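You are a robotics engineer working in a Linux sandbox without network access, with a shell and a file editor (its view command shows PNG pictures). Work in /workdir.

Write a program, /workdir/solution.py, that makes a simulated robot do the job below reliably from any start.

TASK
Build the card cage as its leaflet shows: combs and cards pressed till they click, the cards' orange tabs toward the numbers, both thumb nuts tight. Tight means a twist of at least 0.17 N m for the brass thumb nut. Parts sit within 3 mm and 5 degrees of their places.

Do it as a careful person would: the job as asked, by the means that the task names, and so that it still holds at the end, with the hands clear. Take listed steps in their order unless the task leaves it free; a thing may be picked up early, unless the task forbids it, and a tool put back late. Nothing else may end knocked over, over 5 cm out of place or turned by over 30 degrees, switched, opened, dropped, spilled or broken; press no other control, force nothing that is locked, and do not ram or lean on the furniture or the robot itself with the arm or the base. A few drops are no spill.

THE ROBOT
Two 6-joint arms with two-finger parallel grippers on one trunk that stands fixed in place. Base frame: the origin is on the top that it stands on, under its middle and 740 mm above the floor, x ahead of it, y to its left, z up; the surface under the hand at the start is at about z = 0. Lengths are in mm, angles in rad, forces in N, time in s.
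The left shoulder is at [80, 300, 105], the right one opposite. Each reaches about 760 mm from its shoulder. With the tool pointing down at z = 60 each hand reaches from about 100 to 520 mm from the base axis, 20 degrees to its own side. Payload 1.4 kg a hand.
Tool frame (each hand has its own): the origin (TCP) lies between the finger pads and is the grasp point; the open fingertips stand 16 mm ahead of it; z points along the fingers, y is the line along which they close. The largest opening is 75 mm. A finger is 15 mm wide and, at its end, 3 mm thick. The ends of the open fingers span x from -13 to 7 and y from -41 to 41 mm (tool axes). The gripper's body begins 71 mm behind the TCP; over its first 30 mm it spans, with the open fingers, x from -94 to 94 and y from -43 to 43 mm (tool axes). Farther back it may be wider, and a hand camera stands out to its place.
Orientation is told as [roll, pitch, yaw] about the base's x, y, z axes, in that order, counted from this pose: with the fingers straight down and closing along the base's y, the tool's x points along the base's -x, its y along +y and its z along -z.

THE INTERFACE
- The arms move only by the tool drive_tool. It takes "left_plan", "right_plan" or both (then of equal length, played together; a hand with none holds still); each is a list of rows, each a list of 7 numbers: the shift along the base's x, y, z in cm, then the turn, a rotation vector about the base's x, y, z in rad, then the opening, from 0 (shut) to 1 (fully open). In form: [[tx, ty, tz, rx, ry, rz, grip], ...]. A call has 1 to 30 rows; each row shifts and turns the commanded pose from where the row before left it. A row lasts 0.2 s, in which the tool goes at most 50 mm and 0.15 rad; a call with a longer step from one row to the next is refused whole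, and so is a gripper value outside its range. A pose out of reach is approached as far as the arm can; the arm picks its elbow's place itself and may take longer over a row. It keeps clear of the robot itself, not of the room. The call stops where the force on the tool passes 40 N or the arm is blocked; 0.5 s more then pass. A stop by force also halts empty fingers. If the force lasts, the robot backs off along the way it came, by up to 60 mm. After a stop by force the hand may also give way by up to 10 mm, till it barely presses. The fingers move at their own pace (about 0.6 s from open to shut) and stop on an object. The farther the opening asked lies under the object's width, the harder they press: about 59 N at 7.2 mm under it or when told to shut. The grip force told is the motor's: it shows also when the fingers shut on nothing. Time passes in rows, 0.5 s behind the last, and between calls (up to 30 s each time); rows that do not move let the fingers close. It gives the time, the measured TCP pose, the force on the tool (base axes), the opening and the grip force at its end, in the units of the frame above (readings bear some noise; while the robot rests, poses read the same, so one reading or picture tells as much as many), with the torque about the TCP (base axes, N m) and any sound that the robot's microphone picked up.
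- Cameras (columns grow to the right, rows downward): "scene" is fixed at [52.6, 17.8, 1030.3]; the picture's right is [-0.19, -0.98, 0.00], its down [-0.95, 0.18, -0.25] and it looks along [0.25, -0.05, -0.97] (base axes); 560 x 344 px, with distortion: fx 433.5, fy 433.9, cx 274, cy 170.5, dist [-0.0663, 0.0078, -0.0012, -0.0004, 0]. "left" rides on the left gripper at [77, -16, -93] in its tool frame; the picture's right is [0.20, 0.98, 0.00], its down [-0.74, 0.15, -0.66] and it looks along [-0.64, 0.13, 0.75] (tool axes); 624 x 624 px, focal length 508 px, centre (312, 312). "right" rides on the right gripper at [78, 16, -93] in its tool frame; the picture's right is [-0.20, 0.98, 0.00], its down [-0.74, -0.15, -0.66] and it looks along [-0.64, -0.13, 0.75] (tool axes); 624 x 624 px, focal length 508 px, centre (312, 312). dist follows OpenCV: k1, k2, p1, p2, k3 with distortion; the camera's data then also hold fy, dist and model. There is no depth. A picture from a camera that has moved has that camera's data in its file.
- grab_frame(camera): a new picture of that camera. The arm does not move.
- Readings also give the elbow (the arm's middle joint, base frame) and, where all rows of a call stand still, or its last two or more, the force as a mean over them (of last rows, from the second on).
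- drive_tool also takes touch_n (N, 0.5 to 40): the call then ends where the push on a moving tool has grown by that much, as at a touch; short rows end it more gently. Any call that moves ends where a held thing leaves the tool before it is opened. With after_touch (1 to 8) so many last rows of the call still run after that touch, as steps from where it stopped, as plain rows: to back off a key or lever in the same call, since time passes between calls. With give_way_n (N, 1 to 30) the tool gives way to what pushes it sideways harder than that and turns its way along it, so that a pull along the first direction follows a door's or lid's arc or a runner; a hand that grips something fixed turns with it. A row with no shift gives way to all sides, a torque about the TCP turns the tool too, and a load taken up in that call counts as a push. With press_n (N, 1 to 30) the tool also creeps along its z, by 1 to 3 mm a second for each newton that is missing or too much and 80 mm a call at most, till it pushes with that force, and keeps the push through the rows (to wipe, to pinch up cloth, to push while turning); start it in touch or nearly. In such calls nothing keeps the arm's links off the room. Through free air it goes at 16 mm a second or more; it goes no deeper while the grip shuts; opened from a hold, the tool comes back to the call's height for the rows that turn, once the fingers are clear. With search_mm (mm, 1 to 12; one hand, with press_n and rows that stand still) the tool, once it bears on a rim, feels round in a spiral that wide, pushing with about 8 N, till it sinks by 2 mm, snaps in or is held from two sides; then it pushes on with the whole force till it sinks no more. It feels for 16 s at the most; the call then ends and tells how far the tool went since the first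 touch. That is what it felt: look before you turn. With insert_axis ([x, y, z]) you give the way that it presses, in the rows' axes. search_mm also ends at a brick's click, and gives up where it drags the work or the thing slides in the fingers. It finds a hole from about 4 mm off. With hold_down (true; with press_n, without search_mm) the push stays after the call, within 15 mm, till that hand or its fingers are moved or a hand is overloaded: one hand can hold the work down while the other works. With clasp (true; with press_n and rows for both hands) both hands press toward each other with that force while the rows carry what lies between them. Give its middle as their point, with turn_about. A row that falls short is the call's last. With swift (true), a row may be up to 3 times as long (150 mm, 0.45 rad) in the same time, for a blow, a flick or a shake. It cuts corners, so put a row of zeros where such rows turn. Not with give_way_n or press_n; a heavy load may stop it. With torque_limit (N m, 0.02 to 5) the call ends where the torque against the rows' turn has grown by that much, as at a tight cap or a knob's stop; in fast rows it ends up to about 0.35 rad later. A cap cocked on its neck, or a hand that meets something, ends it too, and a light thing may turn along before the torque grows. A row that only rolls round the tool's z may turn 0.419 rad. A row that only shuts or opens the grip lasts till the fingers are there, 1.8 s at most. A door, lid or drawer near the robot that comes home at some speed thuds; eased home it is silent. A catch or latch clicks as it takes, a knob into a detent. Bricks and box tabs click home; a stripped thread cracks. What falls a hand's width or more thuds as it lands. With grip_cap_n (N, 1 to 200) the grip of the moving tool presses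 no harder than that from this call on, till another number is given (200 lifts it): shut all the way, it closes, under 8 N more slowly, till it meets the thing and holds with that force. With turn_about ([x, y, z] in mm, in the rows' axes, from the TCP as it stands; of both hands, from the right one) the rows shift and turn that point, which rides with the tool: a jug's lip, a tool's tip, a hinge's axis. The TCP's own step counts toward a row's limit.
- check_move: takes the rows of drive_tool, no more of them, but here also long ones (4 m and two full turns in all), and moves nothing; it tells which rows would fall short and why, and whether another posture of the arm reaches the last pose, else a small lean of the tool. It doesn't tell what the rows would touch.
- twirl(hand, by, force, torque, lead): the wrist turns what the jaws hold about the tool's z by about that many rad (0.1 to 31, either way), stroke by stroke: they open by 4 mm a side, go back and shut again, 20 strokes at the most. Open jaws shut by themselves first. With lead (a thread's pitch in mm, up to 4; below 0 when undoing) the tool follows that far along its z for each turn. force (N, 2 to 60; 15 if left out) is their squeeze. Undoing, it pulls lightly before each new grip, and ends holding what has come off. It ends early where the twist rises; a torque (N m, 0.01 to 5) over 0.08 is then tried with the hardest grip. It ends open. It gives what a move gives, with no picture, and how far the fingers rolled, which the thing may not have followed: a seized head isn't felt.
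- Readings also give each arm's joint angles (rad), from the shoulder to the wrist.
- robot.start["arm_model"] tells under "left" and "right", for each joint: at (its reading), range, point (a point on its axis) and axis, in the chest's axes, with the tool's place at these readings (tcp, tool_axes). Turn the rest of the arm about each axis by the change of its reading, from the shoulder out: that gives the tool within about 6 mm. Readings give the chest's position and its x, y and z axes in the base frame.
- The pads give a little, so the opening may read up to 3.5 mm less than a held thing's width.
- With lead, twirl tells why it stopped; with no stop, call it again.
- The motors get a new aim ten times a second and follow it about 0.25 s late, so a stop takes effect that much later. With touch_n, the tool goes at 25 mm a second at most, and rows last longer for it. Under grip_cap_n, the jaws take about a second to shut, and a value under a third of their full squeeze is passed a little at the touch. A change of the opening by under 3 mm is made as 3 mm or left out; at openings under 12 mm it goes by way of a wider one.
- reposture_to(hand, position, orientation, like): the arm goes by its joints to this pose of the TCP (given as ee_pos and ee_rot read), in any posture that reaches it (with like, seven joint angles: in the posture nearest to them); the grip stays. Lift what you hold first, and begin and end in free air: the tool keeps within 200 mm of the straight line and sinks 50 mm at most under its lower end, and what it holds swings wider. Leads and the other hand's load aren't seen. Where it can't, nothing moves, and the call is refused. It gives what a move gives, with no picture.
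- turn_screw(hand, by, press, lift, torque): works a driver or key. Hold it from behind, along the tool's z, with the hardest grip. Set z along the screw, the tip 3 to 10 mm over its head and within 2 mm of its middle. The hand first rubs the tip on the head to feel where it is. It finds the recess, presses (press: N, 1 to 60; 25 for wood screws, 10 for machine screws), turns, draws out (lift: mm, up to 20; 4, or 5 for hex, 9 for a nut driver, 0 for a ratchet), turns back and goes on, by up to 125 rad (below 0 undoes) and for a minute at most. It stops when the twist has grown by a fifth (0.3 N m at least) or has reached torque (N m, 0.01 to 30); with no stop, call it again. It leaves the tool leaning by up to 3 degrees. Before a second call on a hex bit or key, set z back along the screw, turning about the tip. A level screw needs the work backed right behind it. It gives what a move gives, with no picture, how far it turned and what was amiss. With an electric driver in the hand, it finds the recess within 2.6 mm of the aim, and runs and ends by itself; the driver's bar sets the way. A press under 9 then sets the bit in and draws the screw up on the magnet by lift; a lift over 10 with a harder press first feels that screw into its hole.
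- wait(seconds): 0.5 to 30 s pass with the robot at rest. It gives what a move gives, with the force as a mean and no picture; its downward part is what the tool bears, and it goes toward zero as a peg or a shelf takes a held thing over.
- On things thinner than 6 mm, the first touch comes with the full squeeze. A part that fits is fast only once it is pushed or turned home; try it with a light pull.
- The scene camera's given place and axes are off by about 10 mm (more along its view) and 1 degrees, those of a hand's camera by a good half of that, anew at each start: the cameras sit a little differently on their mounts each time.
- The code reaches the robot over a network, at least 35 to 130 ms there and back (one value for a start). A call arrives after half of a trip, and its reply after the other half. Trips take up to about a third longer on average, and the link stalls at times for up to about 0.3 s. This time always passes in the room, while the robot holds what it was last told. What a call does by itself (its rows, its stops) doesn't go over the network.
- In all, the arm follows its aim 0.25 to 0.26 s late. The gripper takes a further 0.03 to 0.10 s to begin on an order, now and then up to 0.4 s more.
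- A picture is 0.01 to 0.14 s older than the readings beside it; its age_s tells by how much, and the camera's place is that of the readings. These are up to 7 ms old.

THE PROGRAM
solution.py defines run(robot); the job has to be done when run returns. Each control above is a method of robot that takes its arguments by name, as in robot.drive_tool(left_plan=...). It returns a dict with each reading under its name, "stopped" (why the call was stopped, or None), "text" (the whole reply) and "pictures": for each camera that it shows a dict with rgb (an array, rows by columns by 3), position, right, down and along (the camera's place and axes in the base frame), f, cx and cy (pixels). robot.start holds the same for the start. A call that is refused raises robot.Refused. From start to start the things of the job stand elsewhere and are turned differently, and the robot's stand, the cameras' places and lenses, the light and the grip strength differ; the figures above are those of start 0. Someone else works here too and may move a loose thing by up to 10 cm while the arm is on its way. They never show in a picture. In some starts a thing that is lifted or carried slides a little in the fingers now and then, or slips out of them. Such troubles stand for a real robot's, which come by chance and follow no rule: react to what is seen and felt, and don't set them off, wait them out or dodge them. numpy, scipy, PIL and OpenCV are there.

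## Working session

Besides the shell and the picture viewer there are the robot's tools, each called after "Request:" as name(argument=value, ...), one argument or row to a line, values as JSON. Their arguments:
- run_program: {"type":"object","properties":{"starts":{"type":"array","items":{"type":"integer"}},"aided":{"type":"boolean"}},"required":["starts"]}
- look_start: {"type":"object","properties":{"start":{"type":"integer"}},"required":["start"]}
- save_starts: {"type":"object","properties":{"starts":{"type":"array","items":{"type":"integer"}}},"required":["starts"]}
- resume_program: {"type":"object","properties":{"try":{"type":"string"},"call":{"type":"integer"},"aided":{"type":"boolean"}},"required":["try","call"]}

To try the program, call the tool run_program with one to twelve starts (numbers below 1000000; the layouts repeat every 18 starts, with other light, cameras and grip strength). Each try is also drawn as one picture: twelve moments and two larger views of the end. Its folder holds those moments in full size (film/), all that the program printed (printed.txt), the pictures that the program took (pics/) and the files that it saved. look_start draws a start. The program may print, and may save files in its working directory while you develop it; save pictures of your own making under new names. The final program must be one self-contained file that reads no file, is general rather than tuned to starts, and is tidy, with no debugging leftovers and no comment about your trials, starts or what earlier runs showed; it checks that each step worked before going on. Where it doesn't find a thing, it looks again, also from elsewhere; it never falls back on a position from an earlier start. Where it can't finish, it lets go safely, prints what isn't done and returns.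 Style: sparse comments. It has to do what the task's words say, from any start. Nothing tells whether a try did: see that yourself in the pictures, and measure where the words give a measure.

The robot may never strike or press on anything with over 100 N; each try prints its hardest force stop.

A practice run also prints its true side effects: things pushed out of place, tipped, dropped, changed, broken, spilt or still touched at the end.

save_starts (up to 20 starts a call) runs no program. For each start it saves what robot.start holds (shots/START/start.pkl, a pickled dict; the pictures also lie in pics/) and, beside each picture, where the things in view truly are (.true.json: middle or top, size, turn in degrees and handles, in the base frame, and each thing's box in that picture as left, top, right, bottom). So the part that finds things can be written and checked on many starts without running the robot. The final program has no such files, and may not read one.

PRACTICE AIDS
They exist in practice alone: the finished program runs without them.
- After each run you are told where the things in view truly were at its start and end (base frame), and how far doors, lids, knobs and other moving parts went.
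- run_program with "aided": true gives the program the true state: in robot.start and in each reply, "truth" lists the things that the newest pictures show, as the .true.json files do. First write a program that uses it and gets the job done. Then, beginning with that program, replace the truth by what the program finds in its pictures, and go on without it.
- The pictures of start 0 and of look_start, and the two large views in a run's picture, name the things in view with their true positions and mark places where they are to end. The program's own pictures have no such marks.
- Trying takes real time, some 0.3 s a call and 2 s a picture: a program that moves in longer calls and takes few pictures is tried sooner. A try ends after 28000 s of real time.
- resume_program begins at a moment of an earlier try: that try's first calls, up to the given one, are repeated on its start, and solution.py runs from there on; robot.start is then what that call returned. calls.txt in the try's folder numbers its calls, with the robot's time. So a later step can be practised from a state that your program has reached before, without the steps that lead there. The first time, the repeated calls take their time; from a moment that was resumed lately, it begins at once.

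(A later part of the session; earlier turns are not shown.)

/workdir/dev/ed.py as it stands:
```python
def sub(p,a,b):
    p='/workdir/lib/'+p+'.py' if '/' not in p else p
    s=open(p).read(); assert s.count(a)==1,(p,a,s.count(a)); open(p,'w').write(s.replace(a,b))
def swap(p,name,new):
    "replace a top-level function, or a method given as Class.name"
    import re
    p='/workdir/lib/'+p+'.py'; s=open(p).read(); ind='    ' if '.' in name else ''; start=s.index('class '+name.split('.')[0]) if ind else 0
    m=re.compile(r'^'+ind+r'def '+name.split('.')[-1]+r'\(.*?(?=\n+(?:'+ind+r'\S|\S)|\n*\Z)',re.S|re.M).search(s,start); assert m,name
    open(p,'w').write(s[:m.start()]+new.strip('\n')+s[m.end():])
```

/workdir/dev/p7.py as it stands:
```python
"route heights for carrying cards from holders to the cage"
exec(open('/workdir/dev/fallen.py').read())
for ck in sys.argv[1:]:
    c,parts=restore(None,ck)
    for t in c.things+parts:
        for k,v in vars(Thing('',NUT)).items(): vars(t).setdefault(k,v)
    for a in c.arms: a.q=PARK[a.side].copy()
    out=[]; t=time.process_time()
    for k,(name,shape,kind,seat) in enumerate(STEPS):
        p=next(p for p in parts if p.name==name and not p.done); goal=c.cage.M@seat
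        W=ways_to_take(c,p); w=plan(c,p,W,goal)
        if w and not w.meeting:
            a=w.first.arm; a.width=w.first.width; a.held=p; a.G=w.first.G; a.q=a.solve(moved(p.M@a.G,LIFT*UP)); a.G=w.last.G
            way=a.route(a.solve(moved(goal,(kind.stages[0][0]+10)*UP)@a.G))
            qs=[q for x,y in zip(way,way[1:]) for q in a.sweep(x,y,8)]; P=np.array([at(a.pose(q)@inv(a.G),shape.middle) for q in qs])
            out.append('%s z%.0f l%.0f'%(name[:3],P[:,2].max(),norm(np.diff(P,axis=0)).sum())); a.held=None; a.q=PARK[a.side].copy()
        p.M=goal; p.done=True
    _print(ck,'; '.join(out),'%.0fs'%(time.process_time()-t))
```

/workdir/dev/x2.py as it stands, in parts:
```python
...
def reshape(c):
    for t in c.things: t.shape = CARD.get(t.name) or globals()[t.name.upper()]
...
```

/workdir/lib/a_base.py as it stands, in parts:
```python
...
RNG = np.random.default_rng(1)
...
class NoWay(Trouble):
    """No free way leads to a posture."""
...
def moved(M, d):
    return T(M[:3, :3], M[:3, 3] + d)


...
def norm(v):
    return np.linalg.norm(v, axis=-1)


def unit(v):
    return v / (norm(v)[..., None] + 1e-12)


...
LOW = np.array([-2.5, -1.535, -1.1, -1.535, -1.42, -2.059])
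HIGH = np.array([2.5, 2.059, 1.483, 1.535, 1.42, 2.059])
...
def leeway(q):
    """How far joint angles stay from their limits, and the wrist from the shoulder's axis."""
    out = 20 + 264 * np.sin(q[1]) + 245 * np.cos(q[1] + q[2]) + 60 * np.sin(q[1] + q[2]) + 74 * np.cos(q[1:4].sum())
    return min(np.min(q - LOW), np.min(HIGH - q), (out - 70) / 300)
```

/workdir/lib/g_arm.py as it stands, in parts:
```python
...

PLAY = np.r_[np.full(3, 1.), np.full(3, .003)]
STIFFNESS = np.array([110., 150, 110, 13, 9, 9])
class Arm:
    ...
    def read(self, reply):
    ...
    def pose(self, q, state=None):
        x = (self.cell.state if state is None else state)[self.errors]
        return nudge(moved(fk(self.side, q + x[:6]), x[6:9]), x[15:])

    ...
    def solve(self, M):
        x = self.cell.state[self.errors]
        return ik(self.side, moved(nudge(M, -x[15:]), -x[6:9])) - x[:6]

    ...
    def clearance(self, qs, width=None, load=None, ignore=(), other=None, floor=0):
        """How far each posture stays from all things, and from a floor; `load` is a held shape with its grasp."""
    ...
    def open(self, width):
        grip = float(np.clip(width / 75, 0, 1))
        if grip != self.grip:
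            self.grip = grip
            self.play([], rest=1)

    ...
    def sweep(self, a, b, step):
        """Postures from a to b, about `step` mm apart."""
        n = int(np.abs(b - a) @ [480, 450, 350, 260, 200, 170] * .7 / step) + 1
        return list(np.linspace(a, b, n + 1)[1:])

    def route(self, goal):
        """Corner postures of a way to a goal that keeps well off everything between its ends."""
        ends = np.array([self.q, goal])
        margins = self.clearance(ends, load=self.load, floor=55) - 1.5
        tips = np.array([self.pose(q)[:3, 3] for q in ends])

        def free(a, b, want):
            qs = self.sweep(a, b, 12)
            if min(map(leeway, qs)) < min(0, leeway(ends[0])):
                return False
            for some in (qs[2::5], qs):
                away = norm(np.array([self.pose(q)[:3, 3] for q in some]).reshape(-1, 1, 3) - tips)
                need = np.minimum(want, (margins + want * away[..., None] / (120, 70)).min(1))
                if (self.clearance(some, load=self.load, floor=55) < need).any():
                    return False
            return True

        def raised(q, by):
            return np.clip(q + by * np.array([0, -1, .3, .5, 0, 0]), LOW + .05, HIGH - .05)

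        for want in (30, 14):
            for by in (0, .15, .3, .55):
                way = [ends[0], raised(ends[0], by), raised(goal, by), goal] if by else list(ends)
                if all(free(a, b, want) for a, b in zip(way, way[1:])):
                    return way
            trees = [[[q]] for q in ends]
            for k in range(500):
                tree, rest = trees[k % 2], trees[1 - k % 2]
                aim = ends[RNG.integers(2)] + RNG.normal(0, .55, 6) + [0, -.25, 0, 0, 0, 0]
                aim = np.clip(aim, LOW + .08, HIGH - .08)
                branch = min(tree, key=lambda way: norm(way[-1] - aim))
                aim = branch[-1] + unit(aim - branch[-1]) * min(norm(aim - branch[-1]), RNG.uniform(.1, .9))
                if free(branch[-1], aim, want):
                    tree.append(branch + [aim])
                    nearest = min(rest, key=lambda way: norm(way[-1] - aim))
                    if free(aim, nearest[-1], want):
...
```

```bash
cd /workdir; python3 - <<'E'
exec(open('/workdir/dev/ed.py').read())
swap('g_arm','Arm.route','''
    def route(self, goal):
        """Corner postures of a short, low way to a goal that keeps well off everything between its ends."""
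        ends = np.array([self.q, goal])
        margins = self.clearance(ends, load=self.load, floor=55) - 1.5
        tips = np.array([self.pose(q)[:3, 3] for q in ends])

        def free(a, b):
            qs = self.sweep(a, b, 12)
            if min(map(leeway, qs)) < min(0, leeway(ends[0])):
                return False
            for some in (qs[2::5], qs):
                away = norm(np.array([self.pose(q)[:3, 3] for q in some]).reshape(-1, 1, 3) - tips)
                need = np.minimum(want, (margins + want * away[..., None] / (120, 70)).min(1))
                if (self.clearance(some, load=self.load, floor=55) < need).any():
                    return False
            return True

        detours = [[self.solve(moved(self.pose(q), [-retreat, 0, tips[:, 2].max() + rise - tip[2]])) for q, tip in zip(ends, tips)]
                   for rise, retreat in sorted(itertools.product((10, 35, 60, 90), (0, 50, 110)), key=sum) if self.held]
        detours += [ends + by * np.array([0, -1, .3, .5, 0, 0]) for by in (.15, .3, .55)]
        ways = [ends] + [[ends[0], *np.clip(corners, LOW + .05, HIGH - .05), goal] for corners in detours]
        for want, tries in ((30, 0), (23, 500), (14, 500)):
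            way = next((way for way in ways if all(map(free, way, way[1:]))), None)
            if way is not None or (way := wander(ends, free, tries)):
                return way
        raise NoWay('no free way')
''')
sub('g_arm','''PLAY = np.r_''','''def wander(ends, free, tries):
    """Grows random trees of postures from two ends till they meet; gives the way between them, or None."""
    trees = [[[q]] for q in ends]
    for k in range(tries):
        tree, rest = trees[k % 2], trees[1 - k % 2]
        aim = np.clip(ends[RNG.integers(2)] + RNG.normal(0, .55, 6) + [0, -.25, 0, 0, 0, 0], LOW + .08, HIGH - .08)
        branch = min(tree, key=lambda way: norm(way[-1] - aim))
        aim = branch[-1] + unit(aim - branch[-1]) * min(norm(aim - branch[-1]), RNG.uniform(.1, .9))
        if free(branch[-1], aim):
            tree.append(branch + [aim])
            nearest = min(rest, key=lambda way: norm(way[-1] - aim))
            if free(aim, nearest[-1]):
                way = (tree[-1] + nearest[::-1])[::1 - k % 2 * 2]
                for i in range(len(way) - 2, 0, -1):
                    if free(way[i - 1], way[i + 1]):
                        del way[i]
                return way
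    return None


PLAY = np.r_''')
E
python3 dev/p7.py 040_start4/-1 040_start6/-1 033_start8/-1 033_start3/-1
```

```text
040_start4/-1 com z124 l251; red z162 l553; bla z186 l370; gre z162 l425; gre z183 l400; blu z176 l465; yel z184 l567; whi z177 l365; pil z198 l474; pil z162 l206; bar z138 l292; nut z128 l233; nut z167 l553 11s
040_start6/-1 com z545 l1122; com z95 l141; red z189 l540; bla z184 l361; gre z161 l424; gre z181 l407; blu z176 l472; yel z184 l568; whi z177 l341; pil z181 l387; pil z164 l233; bar z142 l301; nut z153 l473; nut z133 l382 13s
033_start8/-1 com z95 l161; red z164 l520; bla z180 l331; gre z179 l472; gre z180 l409; blu z177 l467; yel z185 l519; whi z178 l342; pil z159 l464; pil z160 l206; bar z147 l293; nut z143 l387; nut z155 l467 9s
033_start3/-1 com z155 l390; red z162 l543; bla z187 l407; gre z185 l450; gre z170 l446; blu z163 l375; yel z181 l504; whi z177 l342; pil z197 l414; pil z156 l210; bar z144 l287; nut z200 l582; nut z135 l214 13s
```

```bash
cd /workdir && wc -l lib/*.py && cat mk
```

```text
   146 lib/a_base.py
    39 lib/b_colours.py
    93 lib/c_shape.py
   135 lib/d_parts.py
   173 lib/e_vision.py
   157 lib/f_find.py
   262 lib/g_arm.py
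   165 lib/h_cell.py
    96 lib/i_kinds.py
   151 lib/j_survey.py
   285 lib/k_plan.py
   298 lib/l_handle.py
   244 lib/m_job.py
  2244 total
#!/bin/bash
# ./mk [dev files]; LIMIT=seconds for the watchdog of dev builds
cd /workdir
if [ $# -gt 0 ]; then (cat lib/*.py "$@"; sed "s/LIMIT/${LIMIT:-2700}/" dev/dog.py) > solution.py; else cat lib/*.py > solution.py; fi
python3 -m py_compile solution.py
```

```bash
cd /workdir && cat lib/a_base.py lib/b_colours.py lib/c_shape.py lib/d_parts.py
```

```text
"""Builds the card cage: two combs, seven cards, two pillars, the bar and two thumb nuts."""
import collections
import contextlib
import dataclasses
import functools
import itertools
import operator

import cv2
import numpy as np
from scipy.sparse.csgraph import dijkstra
from scipy.spatial import ConvexHull, cKDTree
from scipy.spatial.transform import Rotation

PI = np.pi
UP = np.array([0., 0., 1.])
RNG = np.random.default_rng(1)
first = operator.itemgetter(0)


class Trouble(Exception):
    """A step did not work out."""


class NoWay(Trouble):
    """No free way leads to a posture."""


# ---------------------------------------------------------------- geometry

def Rx(a):
    c, s = np.cos(a), np.sin(a)
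    return np.array([[1, 0, 0], [0, c, -s], [0, s, c]])


def Ry(a):
    c, s = np.cos(a), np.sin(a)
    return np.array([[c, 0, s], [0, 1, 0], [-s, 0, c]])


def Rz(a):
    c, s = np.cos(a), np.sin(a)
    return np.array([[c, -s, 0], [s, c, 0], [0, 0, 1]])


def T(R=np.eye(3), p=(0, 0, 0)):
    M = np.eye(4)
    M[:3, :3], M[:3, 3] = R, p
    return M


def inv(M):
    return T(M[:3, :3].T, -M[:3, :3].T @ M[:3, 3])


def at(M, X):
    return np.asarray(X, float) @ M[:3, :3].T + M[:3, 3]


def moved(M, d):
    return T(M[:3, :3], M[:3, 3] + d)


def pivot(R, point):
    """A turn about a point."""
    return T(R, point - R @ point)


def rotv(w):
    return Rotation.from_rotvec(w).as_matrix()


def nudge(M, d):
    """M shifted by d[:3] and turned about its own origin by d[3:]."""
    return T(rotv(d[3:]) @ M[:3, :3], M[:3, 3] + d[:3])


def gap(A, B):
    """The nudge that takes B to A."""
    return np.r_[A[:3, 3] - B[:3, 3], Rotation.from_matrix(A[:3, :3] @ B[:3, :3].T).as_rotvec()]


def norm(v):
    return np.linalg.norm(v, axis=-1)


def unit(v):
    return v / (norm(v)[..., None] + 1e-12)


def ramp(x, a, b):
    return np.clip((x - a) / (b - a), 0, 1)


def spread(mm, rad):
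    return np.diag(np.r_[np.ones(3) * mm, np.ones(3) * rad] ** 2)


# ---------------------------------------------------------------- kinematics

SIGN = {'left': 1, 'right': -1}
DOWN = np.diag([-1., 1, -1])
FLANGE, TCP = Ry(PI / 2), np.array([166.3, 0, -44])
LOW = np.array([-2.5, -1.535, -1.1, -1.535, -1.42, -2.059])
HIGH = np.array([2.5, 2.059, 1.483, 1.535, 1.42, 2.059])


def chain(side, q):
    """The places of shoulder, elbow, forearm root and both wrist joints, and the tool's pose."""
    R = Rz(q[0])
    shoulder = np.array([60, 300 * SIGN[side], 105.]) + 20 * R[:, 0]
    R = R @ Ry(q[1])
    elbow = shoulder + 264 * R[:, 2]
    R = R @ Ry(q[2])
    root = elbow + R @ [40, 0, 60]
    wrist = root + 205 * R[:, 0]
    R = R @ Ry(q[3])
    swivel = wrist + 74 * R[:, 0]
    R = R @ Rz(q[4]) @ Rx(q[5])
    return np.array([shoulder, elbow, root, wrist, swivel]), T(R @ FLANGE, swivel + R @ TCP)


def fk(side, q):
    return chain(side, q)[1]


def ik(side, M):
    """Joint angles for a tool pose; beyond their limits where it is out of reach."""
    R = M[:3, :3] @ FLANGE.T
    w = M[:3, 3] - R @ TCP - [60, 300 * SIGN[side], 105.]
    q1 = np.arctan2(w[1], w[0])
    Q = Rz(-q1) @ R
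    pitch = np.arctan2(-Q[2, 0], Q[0, 0])
    r, z = np.hypot(w[0], w[1]) - 20 - 74 * np.cos(pitch), w[2] + 74 * np.sin(pitch)
    upper, fore, d = 264., np.hypot(245, 60), np.clip(np.hypot(r, z), 20, 516)
    q2 = np.arctan2(r, z) - np.arccos((upper ** 2 + d ** 2 - fore ** 2) / (2 * upper * d))
    q3 = PI / 2 + np.arctan2(60, 245) - np.arccos((upper ** 2 + fore ** 2 - d ** 2) / (2 * upper * fore))
    return np.array([q1, q2, q3, pitch - q2 - q3, np.arcsin(np.clip(Q[1, 0], -1, 1)), np.arctan2(-Q[1, 2], Q[1, 1])])


def leeway(q):
    """How far joint angles stay from their limits, and the wrist from the shoulder's axis."""
    out = 20 + 264 * np.sin(q[1]) + 245 * np.cos(q[1] + q[2]) + 60 * np.sin(q[1] + q[2]) + 74 * np.cos(q[1:4].sum())
    return min(np.min(q - LOW), np.min(HIGH - q), (out - 70) / 300)


# ---------------------------------------------------------------- colours

# Per colour, with the table top as grey of brightness 1: hue and its tolerance in degrees,
# then the ramps (from, to) of saturation and of brightness that rise into it and fall out of it.
PALETTE = {
    'other': (0, 999, (-2, -1, 8, 9), (-2, -1, 8, 9)),
    'green': (143, 28, (.07, .18, 8, 9), (.03, .08, 8, 9)),
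    'black': (0, 999, (-2, -1, .2, .35), (-2, -1, .45, .65)),
    'grey': (0, 999, (-2, -1, .1, .18), (.25, .42, 8, 9)),
    'cream': (45, 32, (.025, .05, .18, .28), (.2, .35, 8, 9)),
    'paper': (40, 35, (.025, .045, .16, .26), (.5, .8, 8, 9)),
    'white': (50, 45, (.012, .03, .12, .2), (.25, .42, 8, 9)),
    'brass': (44, 16, (.13, .28, 8, 9), (.08, .16, 8, 9)),
    'orange': (23, 13, (.3, .5, 8, 9), (.15, .3, 8, 9)),
    'red': (3, 14, (.25, .45, 8, 9), (.05, .12, 8, 9)),
    'yellow': (46, 13, (.2, .38, 8, 9), (.1, .2, 8, 9)),
    'blue': (225, 22, (.1, .25, 8, 9), (.06, .14, 8, 9)),
}
CODE = {name: k for k, name in enumerate(PALETTE)}
HIDDEN, NOTHING = -2, -1
GLARE = np.array([1.06, 1.02, .92])  # overexposed spots count as cream


def tone(rgb):
    """Hue, saturation and brightness."""
    r, g, b = rgb[..., 0], rgb[..., 1], rgb[..., 2]
    value = (r + g + b) / 3
    x, y = r - (g + b) / 2, (g - b) * .866
    return np.degrees(np.arctan2(y, x)), np.hypot(x, y) / (value + .05) * 2 / 3, value


def likeness(code, tones):
    hue, tolerance, *ramps = list(PALETTE.values())[code]
    like = ramp(np.abs((tones[0] - hue + 180) % 360 - 180), tolerance * 1.2, tolerance * .7)
    for x, (a, b, c, d) in zip(tones[1:], ramps):
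        like = like * ramp(x, a, b) * ramp(x, d, c)
    return like


# ---------------------------------------------------------------- shapes

def box(x, y, z):
    return np.array(list(itertools.product(x, y, z)), float)


def rod(x, y, r, z, n=24):
    turns = (np.arange(n) + .5) * 2 * PI / n
    return np.array([[x + r * np.cos(a), y + r * np.sin(a), h] for a in turns for h in z])


def hole(x, y, z, r, colour, n=10):
    """Outline points of a dark hole in a face that looks up (z above 0) or down."""
    turns = np.arange(n) * 2 * PI / n
    return [[x + r * c, y + r * s, z, -s, c, 0, 0, 0, 1 if z > 0 else -1, -c, -s, 0, CODE[colour], CODE['other']]
            for c, s in zip(np.cos(turns), np.sin(turns))]


class Shape:
    """Convex solids (corners, colour), points along their edges, and boxes that enclose them.

    A face loses its colour where the cosine of the viewing angle is below `sheen`.
    """

    def __init__(self, solids, marks=(), step=3., bulk=None, sheen=0.):
        self.solids, self.sheen = solids, sheen
        self.corners = np.vstack([V for V, _ in solids])
        self.low, self.high = self.corners.min(0), self.corners.max(0)
        self.middle = (self.low + self.high) / 2
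        self.bulk = [(T(p=(V.min(0) + V.max(0)) / 2), np.ptp(V, axis=0) / 2) for V in bulk or [self.corners]]
        self.parts, rows = [], list(marks)
        for V, colour in solids:
            hull, code = ConvexHull(V), CODE.get(colour, HIDDEN)
            self.parts.append((np.unique(hull.equations.round(5), axis=0), code, V.mean(0), norm(V - V.mean(0)).max()))
            for i, k in np.ndindex(hull.neighbors.shape if colour not in (None, 'grey') else (0, 0)):
                n1, n2 = hull.equations[[i, hull.neighbors[i, k]], :3]
                if hull.neighbors[i, k] > i and n1 @ n2 < .9995:
                    a, b = V[np.delete(hull.simplices[i], k)]
                    n = max(1, int(norm(b - a) / step))
                    rows += [[*(a + (b - a) * (m + .5) / n), *unit(b - a), *n1, *n2, code, NOTHING] for m in range(n)]
        rows = np.array(rows).reshape(-1, 14)
        self.P, self.tangent, self.n1, self.n2 = (rows[:, k:k + 3] for k in (0, 3, 6, 9))
        self.inside, self.outside = rows[:, 12].astype(int), rows[:, 13].astype(int)

    def joined(self, other, M):
        """This shape with another one fixed to it at M."""
        shape = Shape(self.solids + [(at(M, V), colour) for V, colour in other.solids], step=4)
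        shape.bulk = self.bulk + [(M @ N, half) for N, half in other.bulk]
        return shape

    def balls(self):
        """Points along the edges of the enclosing box, as balls of no radius."""
        rim = box(*[np.linspace(a, b, int((b - a) / 7) + 2) for a, b in zip(self.low, self.high)])
        rim = rim[((rim == self.low) | (rim == self.high)).sum(1) >= 2]
        return np.c_[rim, np.zeros(len(rim))]

    def skin(self):
        """Points on the faces, their normals scaled to the area that each counts for, and their colours."""
        main, rows = self.solids[0][1], []
        body = np.vstack([V for V, colour in self.solids if colour == main])
        for V, colour, n in [(body, main, 58)] + [(V, colour, 3) for V, colour in self.solids if colour != main]:
            areas = np.ptp(V, axis=0).prod() / np.ptp(V, axis=0)
            areas *= 1 if V is body else 500 / areas.sum()
            for axis, sign in itertools.product(range(3), (1, -1)):
                k = np.arange(round(n * areas[axis] / areas.sum()) + (V is body)) + .5
                aims = V.min(0) + np.ptp(V, axis=0) * np.insert(np.c_[k / len(k), k * .618 % 1], axis, .5, 1)
                normal = sign * np.eye(3)[axis]
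                eye = self.middle + 5000 * normal
                far, code = self.cast(eye, unit(aims - eye))
                rows += [[*(eye + t * unit(aim - eye)), *normal * areas[axis] / len(k), CODE[colour]]
                         for t, aim in zip(far[code == CODE[colour]], aims[code == CODE[colour]])]
        rows = np.float32(rows)
        return rows[:, :3], rows[:, 3:6], rows[:, 6].astype(int)

    def contains(self, X):
        return np.any([(X @ E[:, :3].T + E[:, 3]).max(1) < 0 for E, code, _, _ in self.parts if code != HIDDEN], 0)

    def cast(self, eye, D):
        """Distance along each ray to the first solid, and that solid's colour."""
        far, colour = np.full(len(D), np.inf), np.full(len(D), NOTHING)
        for E, code, centre, radius in self.parts:
            near = np.nonzero((centre - eye) @ (centre - eye) - (D @ (centre - eye)) ** 2 < radius ** 2)[0]
            if len(near):
                rate = D[near] @ E[:, :3].T
                t = -(E[:, :3] @ eye + E[:, 3]) / np.where(np.abs(rate) < 1e-9, 1e-9, rate)
                enter, leave = np.where(rate < 0, t, 0).max(1), np.where(rate >= 0, t, np.inf).min(1)
                hit = (enter < leave) & (enter < far[near])
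                far[near[hit]], colour[near[hit]] = enter[hit], code
        return far, colour


# The cage's frame lies on its board, with slot 1 toward +y and the numbers toward -x.
# A part's frame lies at the middle of its underside and is turned as in the finished cage.
BOARD, PITCH, PIN_X, PIN_Y, STUD_Y, STUD_TOP = 11.6, 28., 41., 101., 124., 86.
CARDS = ['red', 'black', 'green', 'green', 'blue', 'yellow', 'white']


def cage_shape():
    sockets = [box((-33.2, 25.3), (k * PITCH - 4.4, k * PITCH + 4.4), (0, 12)) for k in range(-3, 4)]
    pins = [rod(x, y, 1.6, (0, 11), 4) for x in (PIN_X, -PIN_X) for y in (PIN_Y, -PIN_Y)]
    studs = [rod(0, y, r, z, 8) for y in (STUD_Y, -STUD_Y) for r, z in ((2.2, (0, STUD_TOP)), (6, (-6, 0)))]
    board, spacer = (box((-51.8, 51.8), (-111.9, 111.9), z) for z in ((-1.06, 0), (-6, -1.06)))
    plate = box((-62, 62), (-138, 138), (-BOARD, -6))
    solids = [(board, 'green'), (plate, 'grey')] + [(V, 'black') for V in [spacer] + sockets]
    return Shape(solids + [(V, None) for V in pins + studs], step=4,
                 bulk=[plate, np.vstack([board, spacer]), np.vstack(sockets)] + pins + studs)


def comb_shape():
    solids = [box((-6, 6), (-106.1, 106.1), (0, 8.1))]
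    slits = [-97.3] + [k * PITCH for k in range(-3, 4)] + [97.3]
    for a, b in zip(slits, slits[1:]):
        solids.append(np.vstack([box((-6, 6), (a + 1.2, b - 1.2), (8, 31.1)), box((-6, 6), (a + 3.8, b - 3.8), [35.2])]))
    holes = [mark for y in (PIN_Y, -PIN_Y) for z in (0, 8.1) for mark in hole(0, y, z, 1.9, 'cream')]
    return Shape([(V, 'cream') for V in solids], holes, 2.5)


def card_shape(colour):
    """A card. Its contacts and chips give no clean edges, but they tell which way round it lies."""
    faces = [(box((-43.7, 43.7), (-.8, .8), (7.3, 63)), colour), (box((-43.8, -34.2), (-2, 2), (55, 63.1)), 'orange')]
    contacts = box((-30, 22), (-.8, .8), (0, 7.3))
    chips = [(box(x, (-3.5, -.8), z), 'black') for x in ((-25, -7), (8, 23)) for z in ((16, 23), (29, 36))]
    shape = Shape(faces + [(contacts, 'other'), (box((-30, 30), (-3.5, -.8), (14, 44)), None)], step=2)
    shape.skin = Shape(faces + [(contacts, 'brass')] + chips).skin
    return shape


def holder_shape():
    solids = [box((-37.7, 37.7), (-8.7, 8.7), (-5, 7))] + [box((28 * s, 37.7 * s), (-8.7, 8.7), (7, 20)) for s in (1, -1)]
    return Shape([(V, 'black') for V in solids], bulk=solids)


def bar_shape():
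    V = np.vstack([box((-10, 10), (-132, 132), (0, 8.2)), box((-8, 8), (-134.1, 134.1), (0, 8.2))])
    return Shape([(V, 'red')], hole(0, STUD_Y, 8.2, 2.7, 'red') + hole(0, -STUD_Y, 8.2, 2.7, 'red'), sheen=.17)


def finger_solids():
    """The finger on the tool's +y side, its pad at y = 0."""
    levels = [box(x, y, [z]) for x, y, z in (((-6, 7.1), (-.3, 2.7), 16), ((-28.9, 7.1), (0, 7.5), -10.5),
                                             ((-51, 7.1), (2.3, 17.7), -35), ((-82, 7.1), (3, 30), -60))]
    return [(np.vstack(pair), None) for pair in zip(levels, levels[1:])]


def finger_outline(width):
    """The edges of both fingers that the hand's camera sees against the background."""
    corners = np.array([[-50.95, 2.31, -35], [-6.05, -.29, 14.98], [7.11, -.29, 16], [7.11, 2.74, 16],
                        [7.05, 7.5, -10.54], [7.1, 17.66, -35]]) + [0, width / 2, 0]
    outward = np.array([[0, -1, 0], [0, -1, 0], [0, 0, 1], [0, 1, 0], [0, 1, 0]])
    marks = [[*(a + (b - a) * (k + 1) / (n + 1)) * flip, *unit(b - a) * flip, .64, 0, -.75, *out * flip, CODE['black'], 0]
             for flip in ([1, 1, 1], [1, -1, 1])
             for a, b, out, n in zip(corners, corners[1:], outward, (40, 5, 2, 12, 24)) for k in range(n)]
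    return Shape([(box((-1, 1), (-1, 1), (-1, 1)), None)], marks)


CAGE, COMB, BAR, HOLDER = cage_shape(), comb_shape(), bar_shape(), holder_shape()
CARD = {colour: card_shape(colour) for colour in CARDS}
PILLAR = Shape([(rod(0, 0, 7.45, (0, 68.3)), 'brass')], hole(0, 0, 68.3, 2.5, 'brass'), 2)
PEG = Shape([(rod(0, 0, 12.9, (-4, 0)), 'black'), (rod(0, 0, 2, (0, 13), 4), None)],
            bulk=[box((-12, 12), (-12, 12), (-4, 0)), box((-2, 2), (-2, 2), (0, 13))])
NUT = Shape([(rod(0, 0, 12.55, (3.9, 13), 36), 'brass'), (rod(0, 0, 7.05, (0, 3.9), 18), 'brass')],
            hole(0, 0, 13, 2.6, 'brass') + hole(0, 0, 0, 2.6, 'brass'), 2)
LEAFLET = Shape([(np.array([[x, y, z] for y in (-210, 210) for x, z in ((-96, 0), (96, 0), (0, 265))]), 'paper')], step=8)
LEAFLET.bulk = [(T(Ry(s * .348), [-s * 29, 0, 126]), np.array([20, 210, 141.])) for s in (1, -1)]
LEAFLET_FOOT = Shape([(box((-6, 6), (-210, 210), (0, 1)), 'paper')])
BOARD_TOP = Shape([(box((-52, 52), (-112, 112), (-1, 0)), 'green')])
BOUNDS = [box((-900, 600), (-900, -367), (-20, 1500)), box((320, 600), (-900, 1200), (-20, 1500)),
          box((-160, 600), (485, 1200), (-20, 275))]
BENCH = Shape([(V, None) for V in BOUNDS], bulk=BOUNDS)
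TRAY = Shape([(box((-45, 45), (-45, 45), (0, 22)), 'red')], step=4)
REST = Shape([(box((-16, 16), (-5, 5), (0, 9)), 'black')], step=2)
FINGER = Shape(finger_solids())
PALM = Shape([(box((-100, 8), (-50, 50), (-100, -60)), None), (box((-84, -4), (-40, 40), (-200, -100)), None)])
CAMERA = Shape([(box((50, 115), (-40, 40), (-135, -70)), None), (box((-4, 60), (-14, 14), (-135, -100)), None)])
LINK = Shape([(box((-45, 45), (-45, 45), (-45, 305)), None)])
STANDS = [box((15, 105), (y - 45, y + 45), (0, 70)) for y in (300, -300)]
STANDS += [box((20, 100), (y - 102, y + 102), (0, 4)) for y in (300, -300)]
STANDS += [box((-90, 42), (-48, 48), (0, 40)), box((-70, 15), (-28, 28), (0, 900))]
TRUNK = Shape([(V, None) for V in STANDS], bulk=STANDS)
MIRROR = np.diag([1., -1, 1, 1])


def hand_covers(tool, width):
    apart = T(p=[0, width / 2, 0])
    return [(FINGER, tool @ apart), (FINGER, tool @ MIRROR @ apart), (PALM, tool)]


def link_cover(a, b):
    along = unit(b - a)
    across = unit(np.cross(along, UP + [1e-6, 0, 0]))
    return LINK, T(np.array([across, np.cross(along, across), along]).T, a)


def finger_balls():
    balls = []
    for z in (14.5, 11, 7, 3, -2, -8, -15, -23, -33, -45, -59):
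        r = np.interp(-z, (-16, 10.5, 35, 60), (1.5, 3.8, 8.9, 15))
        back = np.interp(-z, (-16, 35, 71), (-6, -51, -94))
        balls += [[x, r, z, r] for x in np.linspace(7.1 - r, back + r, int((7 - back) / (1.6 * r + 1.5)) + 1)]
    return np.array(balls)


FINGER_BALLS = finger_balls()
HAND_BALLS = np.array([[x, y, -82, 15] for x in (-80, -56, -32, -8) for y in (-32, -11, 11, 32)]
                      + [[-44, 0, z, 34] for z in (-110, -135, -160)] + [[-78, 0, -108, 20]]
                      + [[x, 0, -122 + x / 4, 13] for x in (-5, 15, 35, 55)]
                      + [[84, y, -101, 29] for y in (14, -14)], float)


def hand_balls(width):
    finger = FINGER_BALLS + [0, width / 2, 0, 0]
    return np.vstack([finger, finger * [1, -1, 1, 1], HAND_BALLS])


class Thing:
    """Something in the room. What has to be looked for has a kind."""

    def __init__(self, name, shape, M=None, kind=None):
        self.name, self.shape, self.M, self.kind = name, shape, M, kind
        self.home, self.hemmed, self.misses, self.snags = None, None, 0, []
        self.fresh = self.doubtful = self.clicked = self.done = False

    @property
    def centre(self):
        return at(self.M, self.shape.middle)
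```

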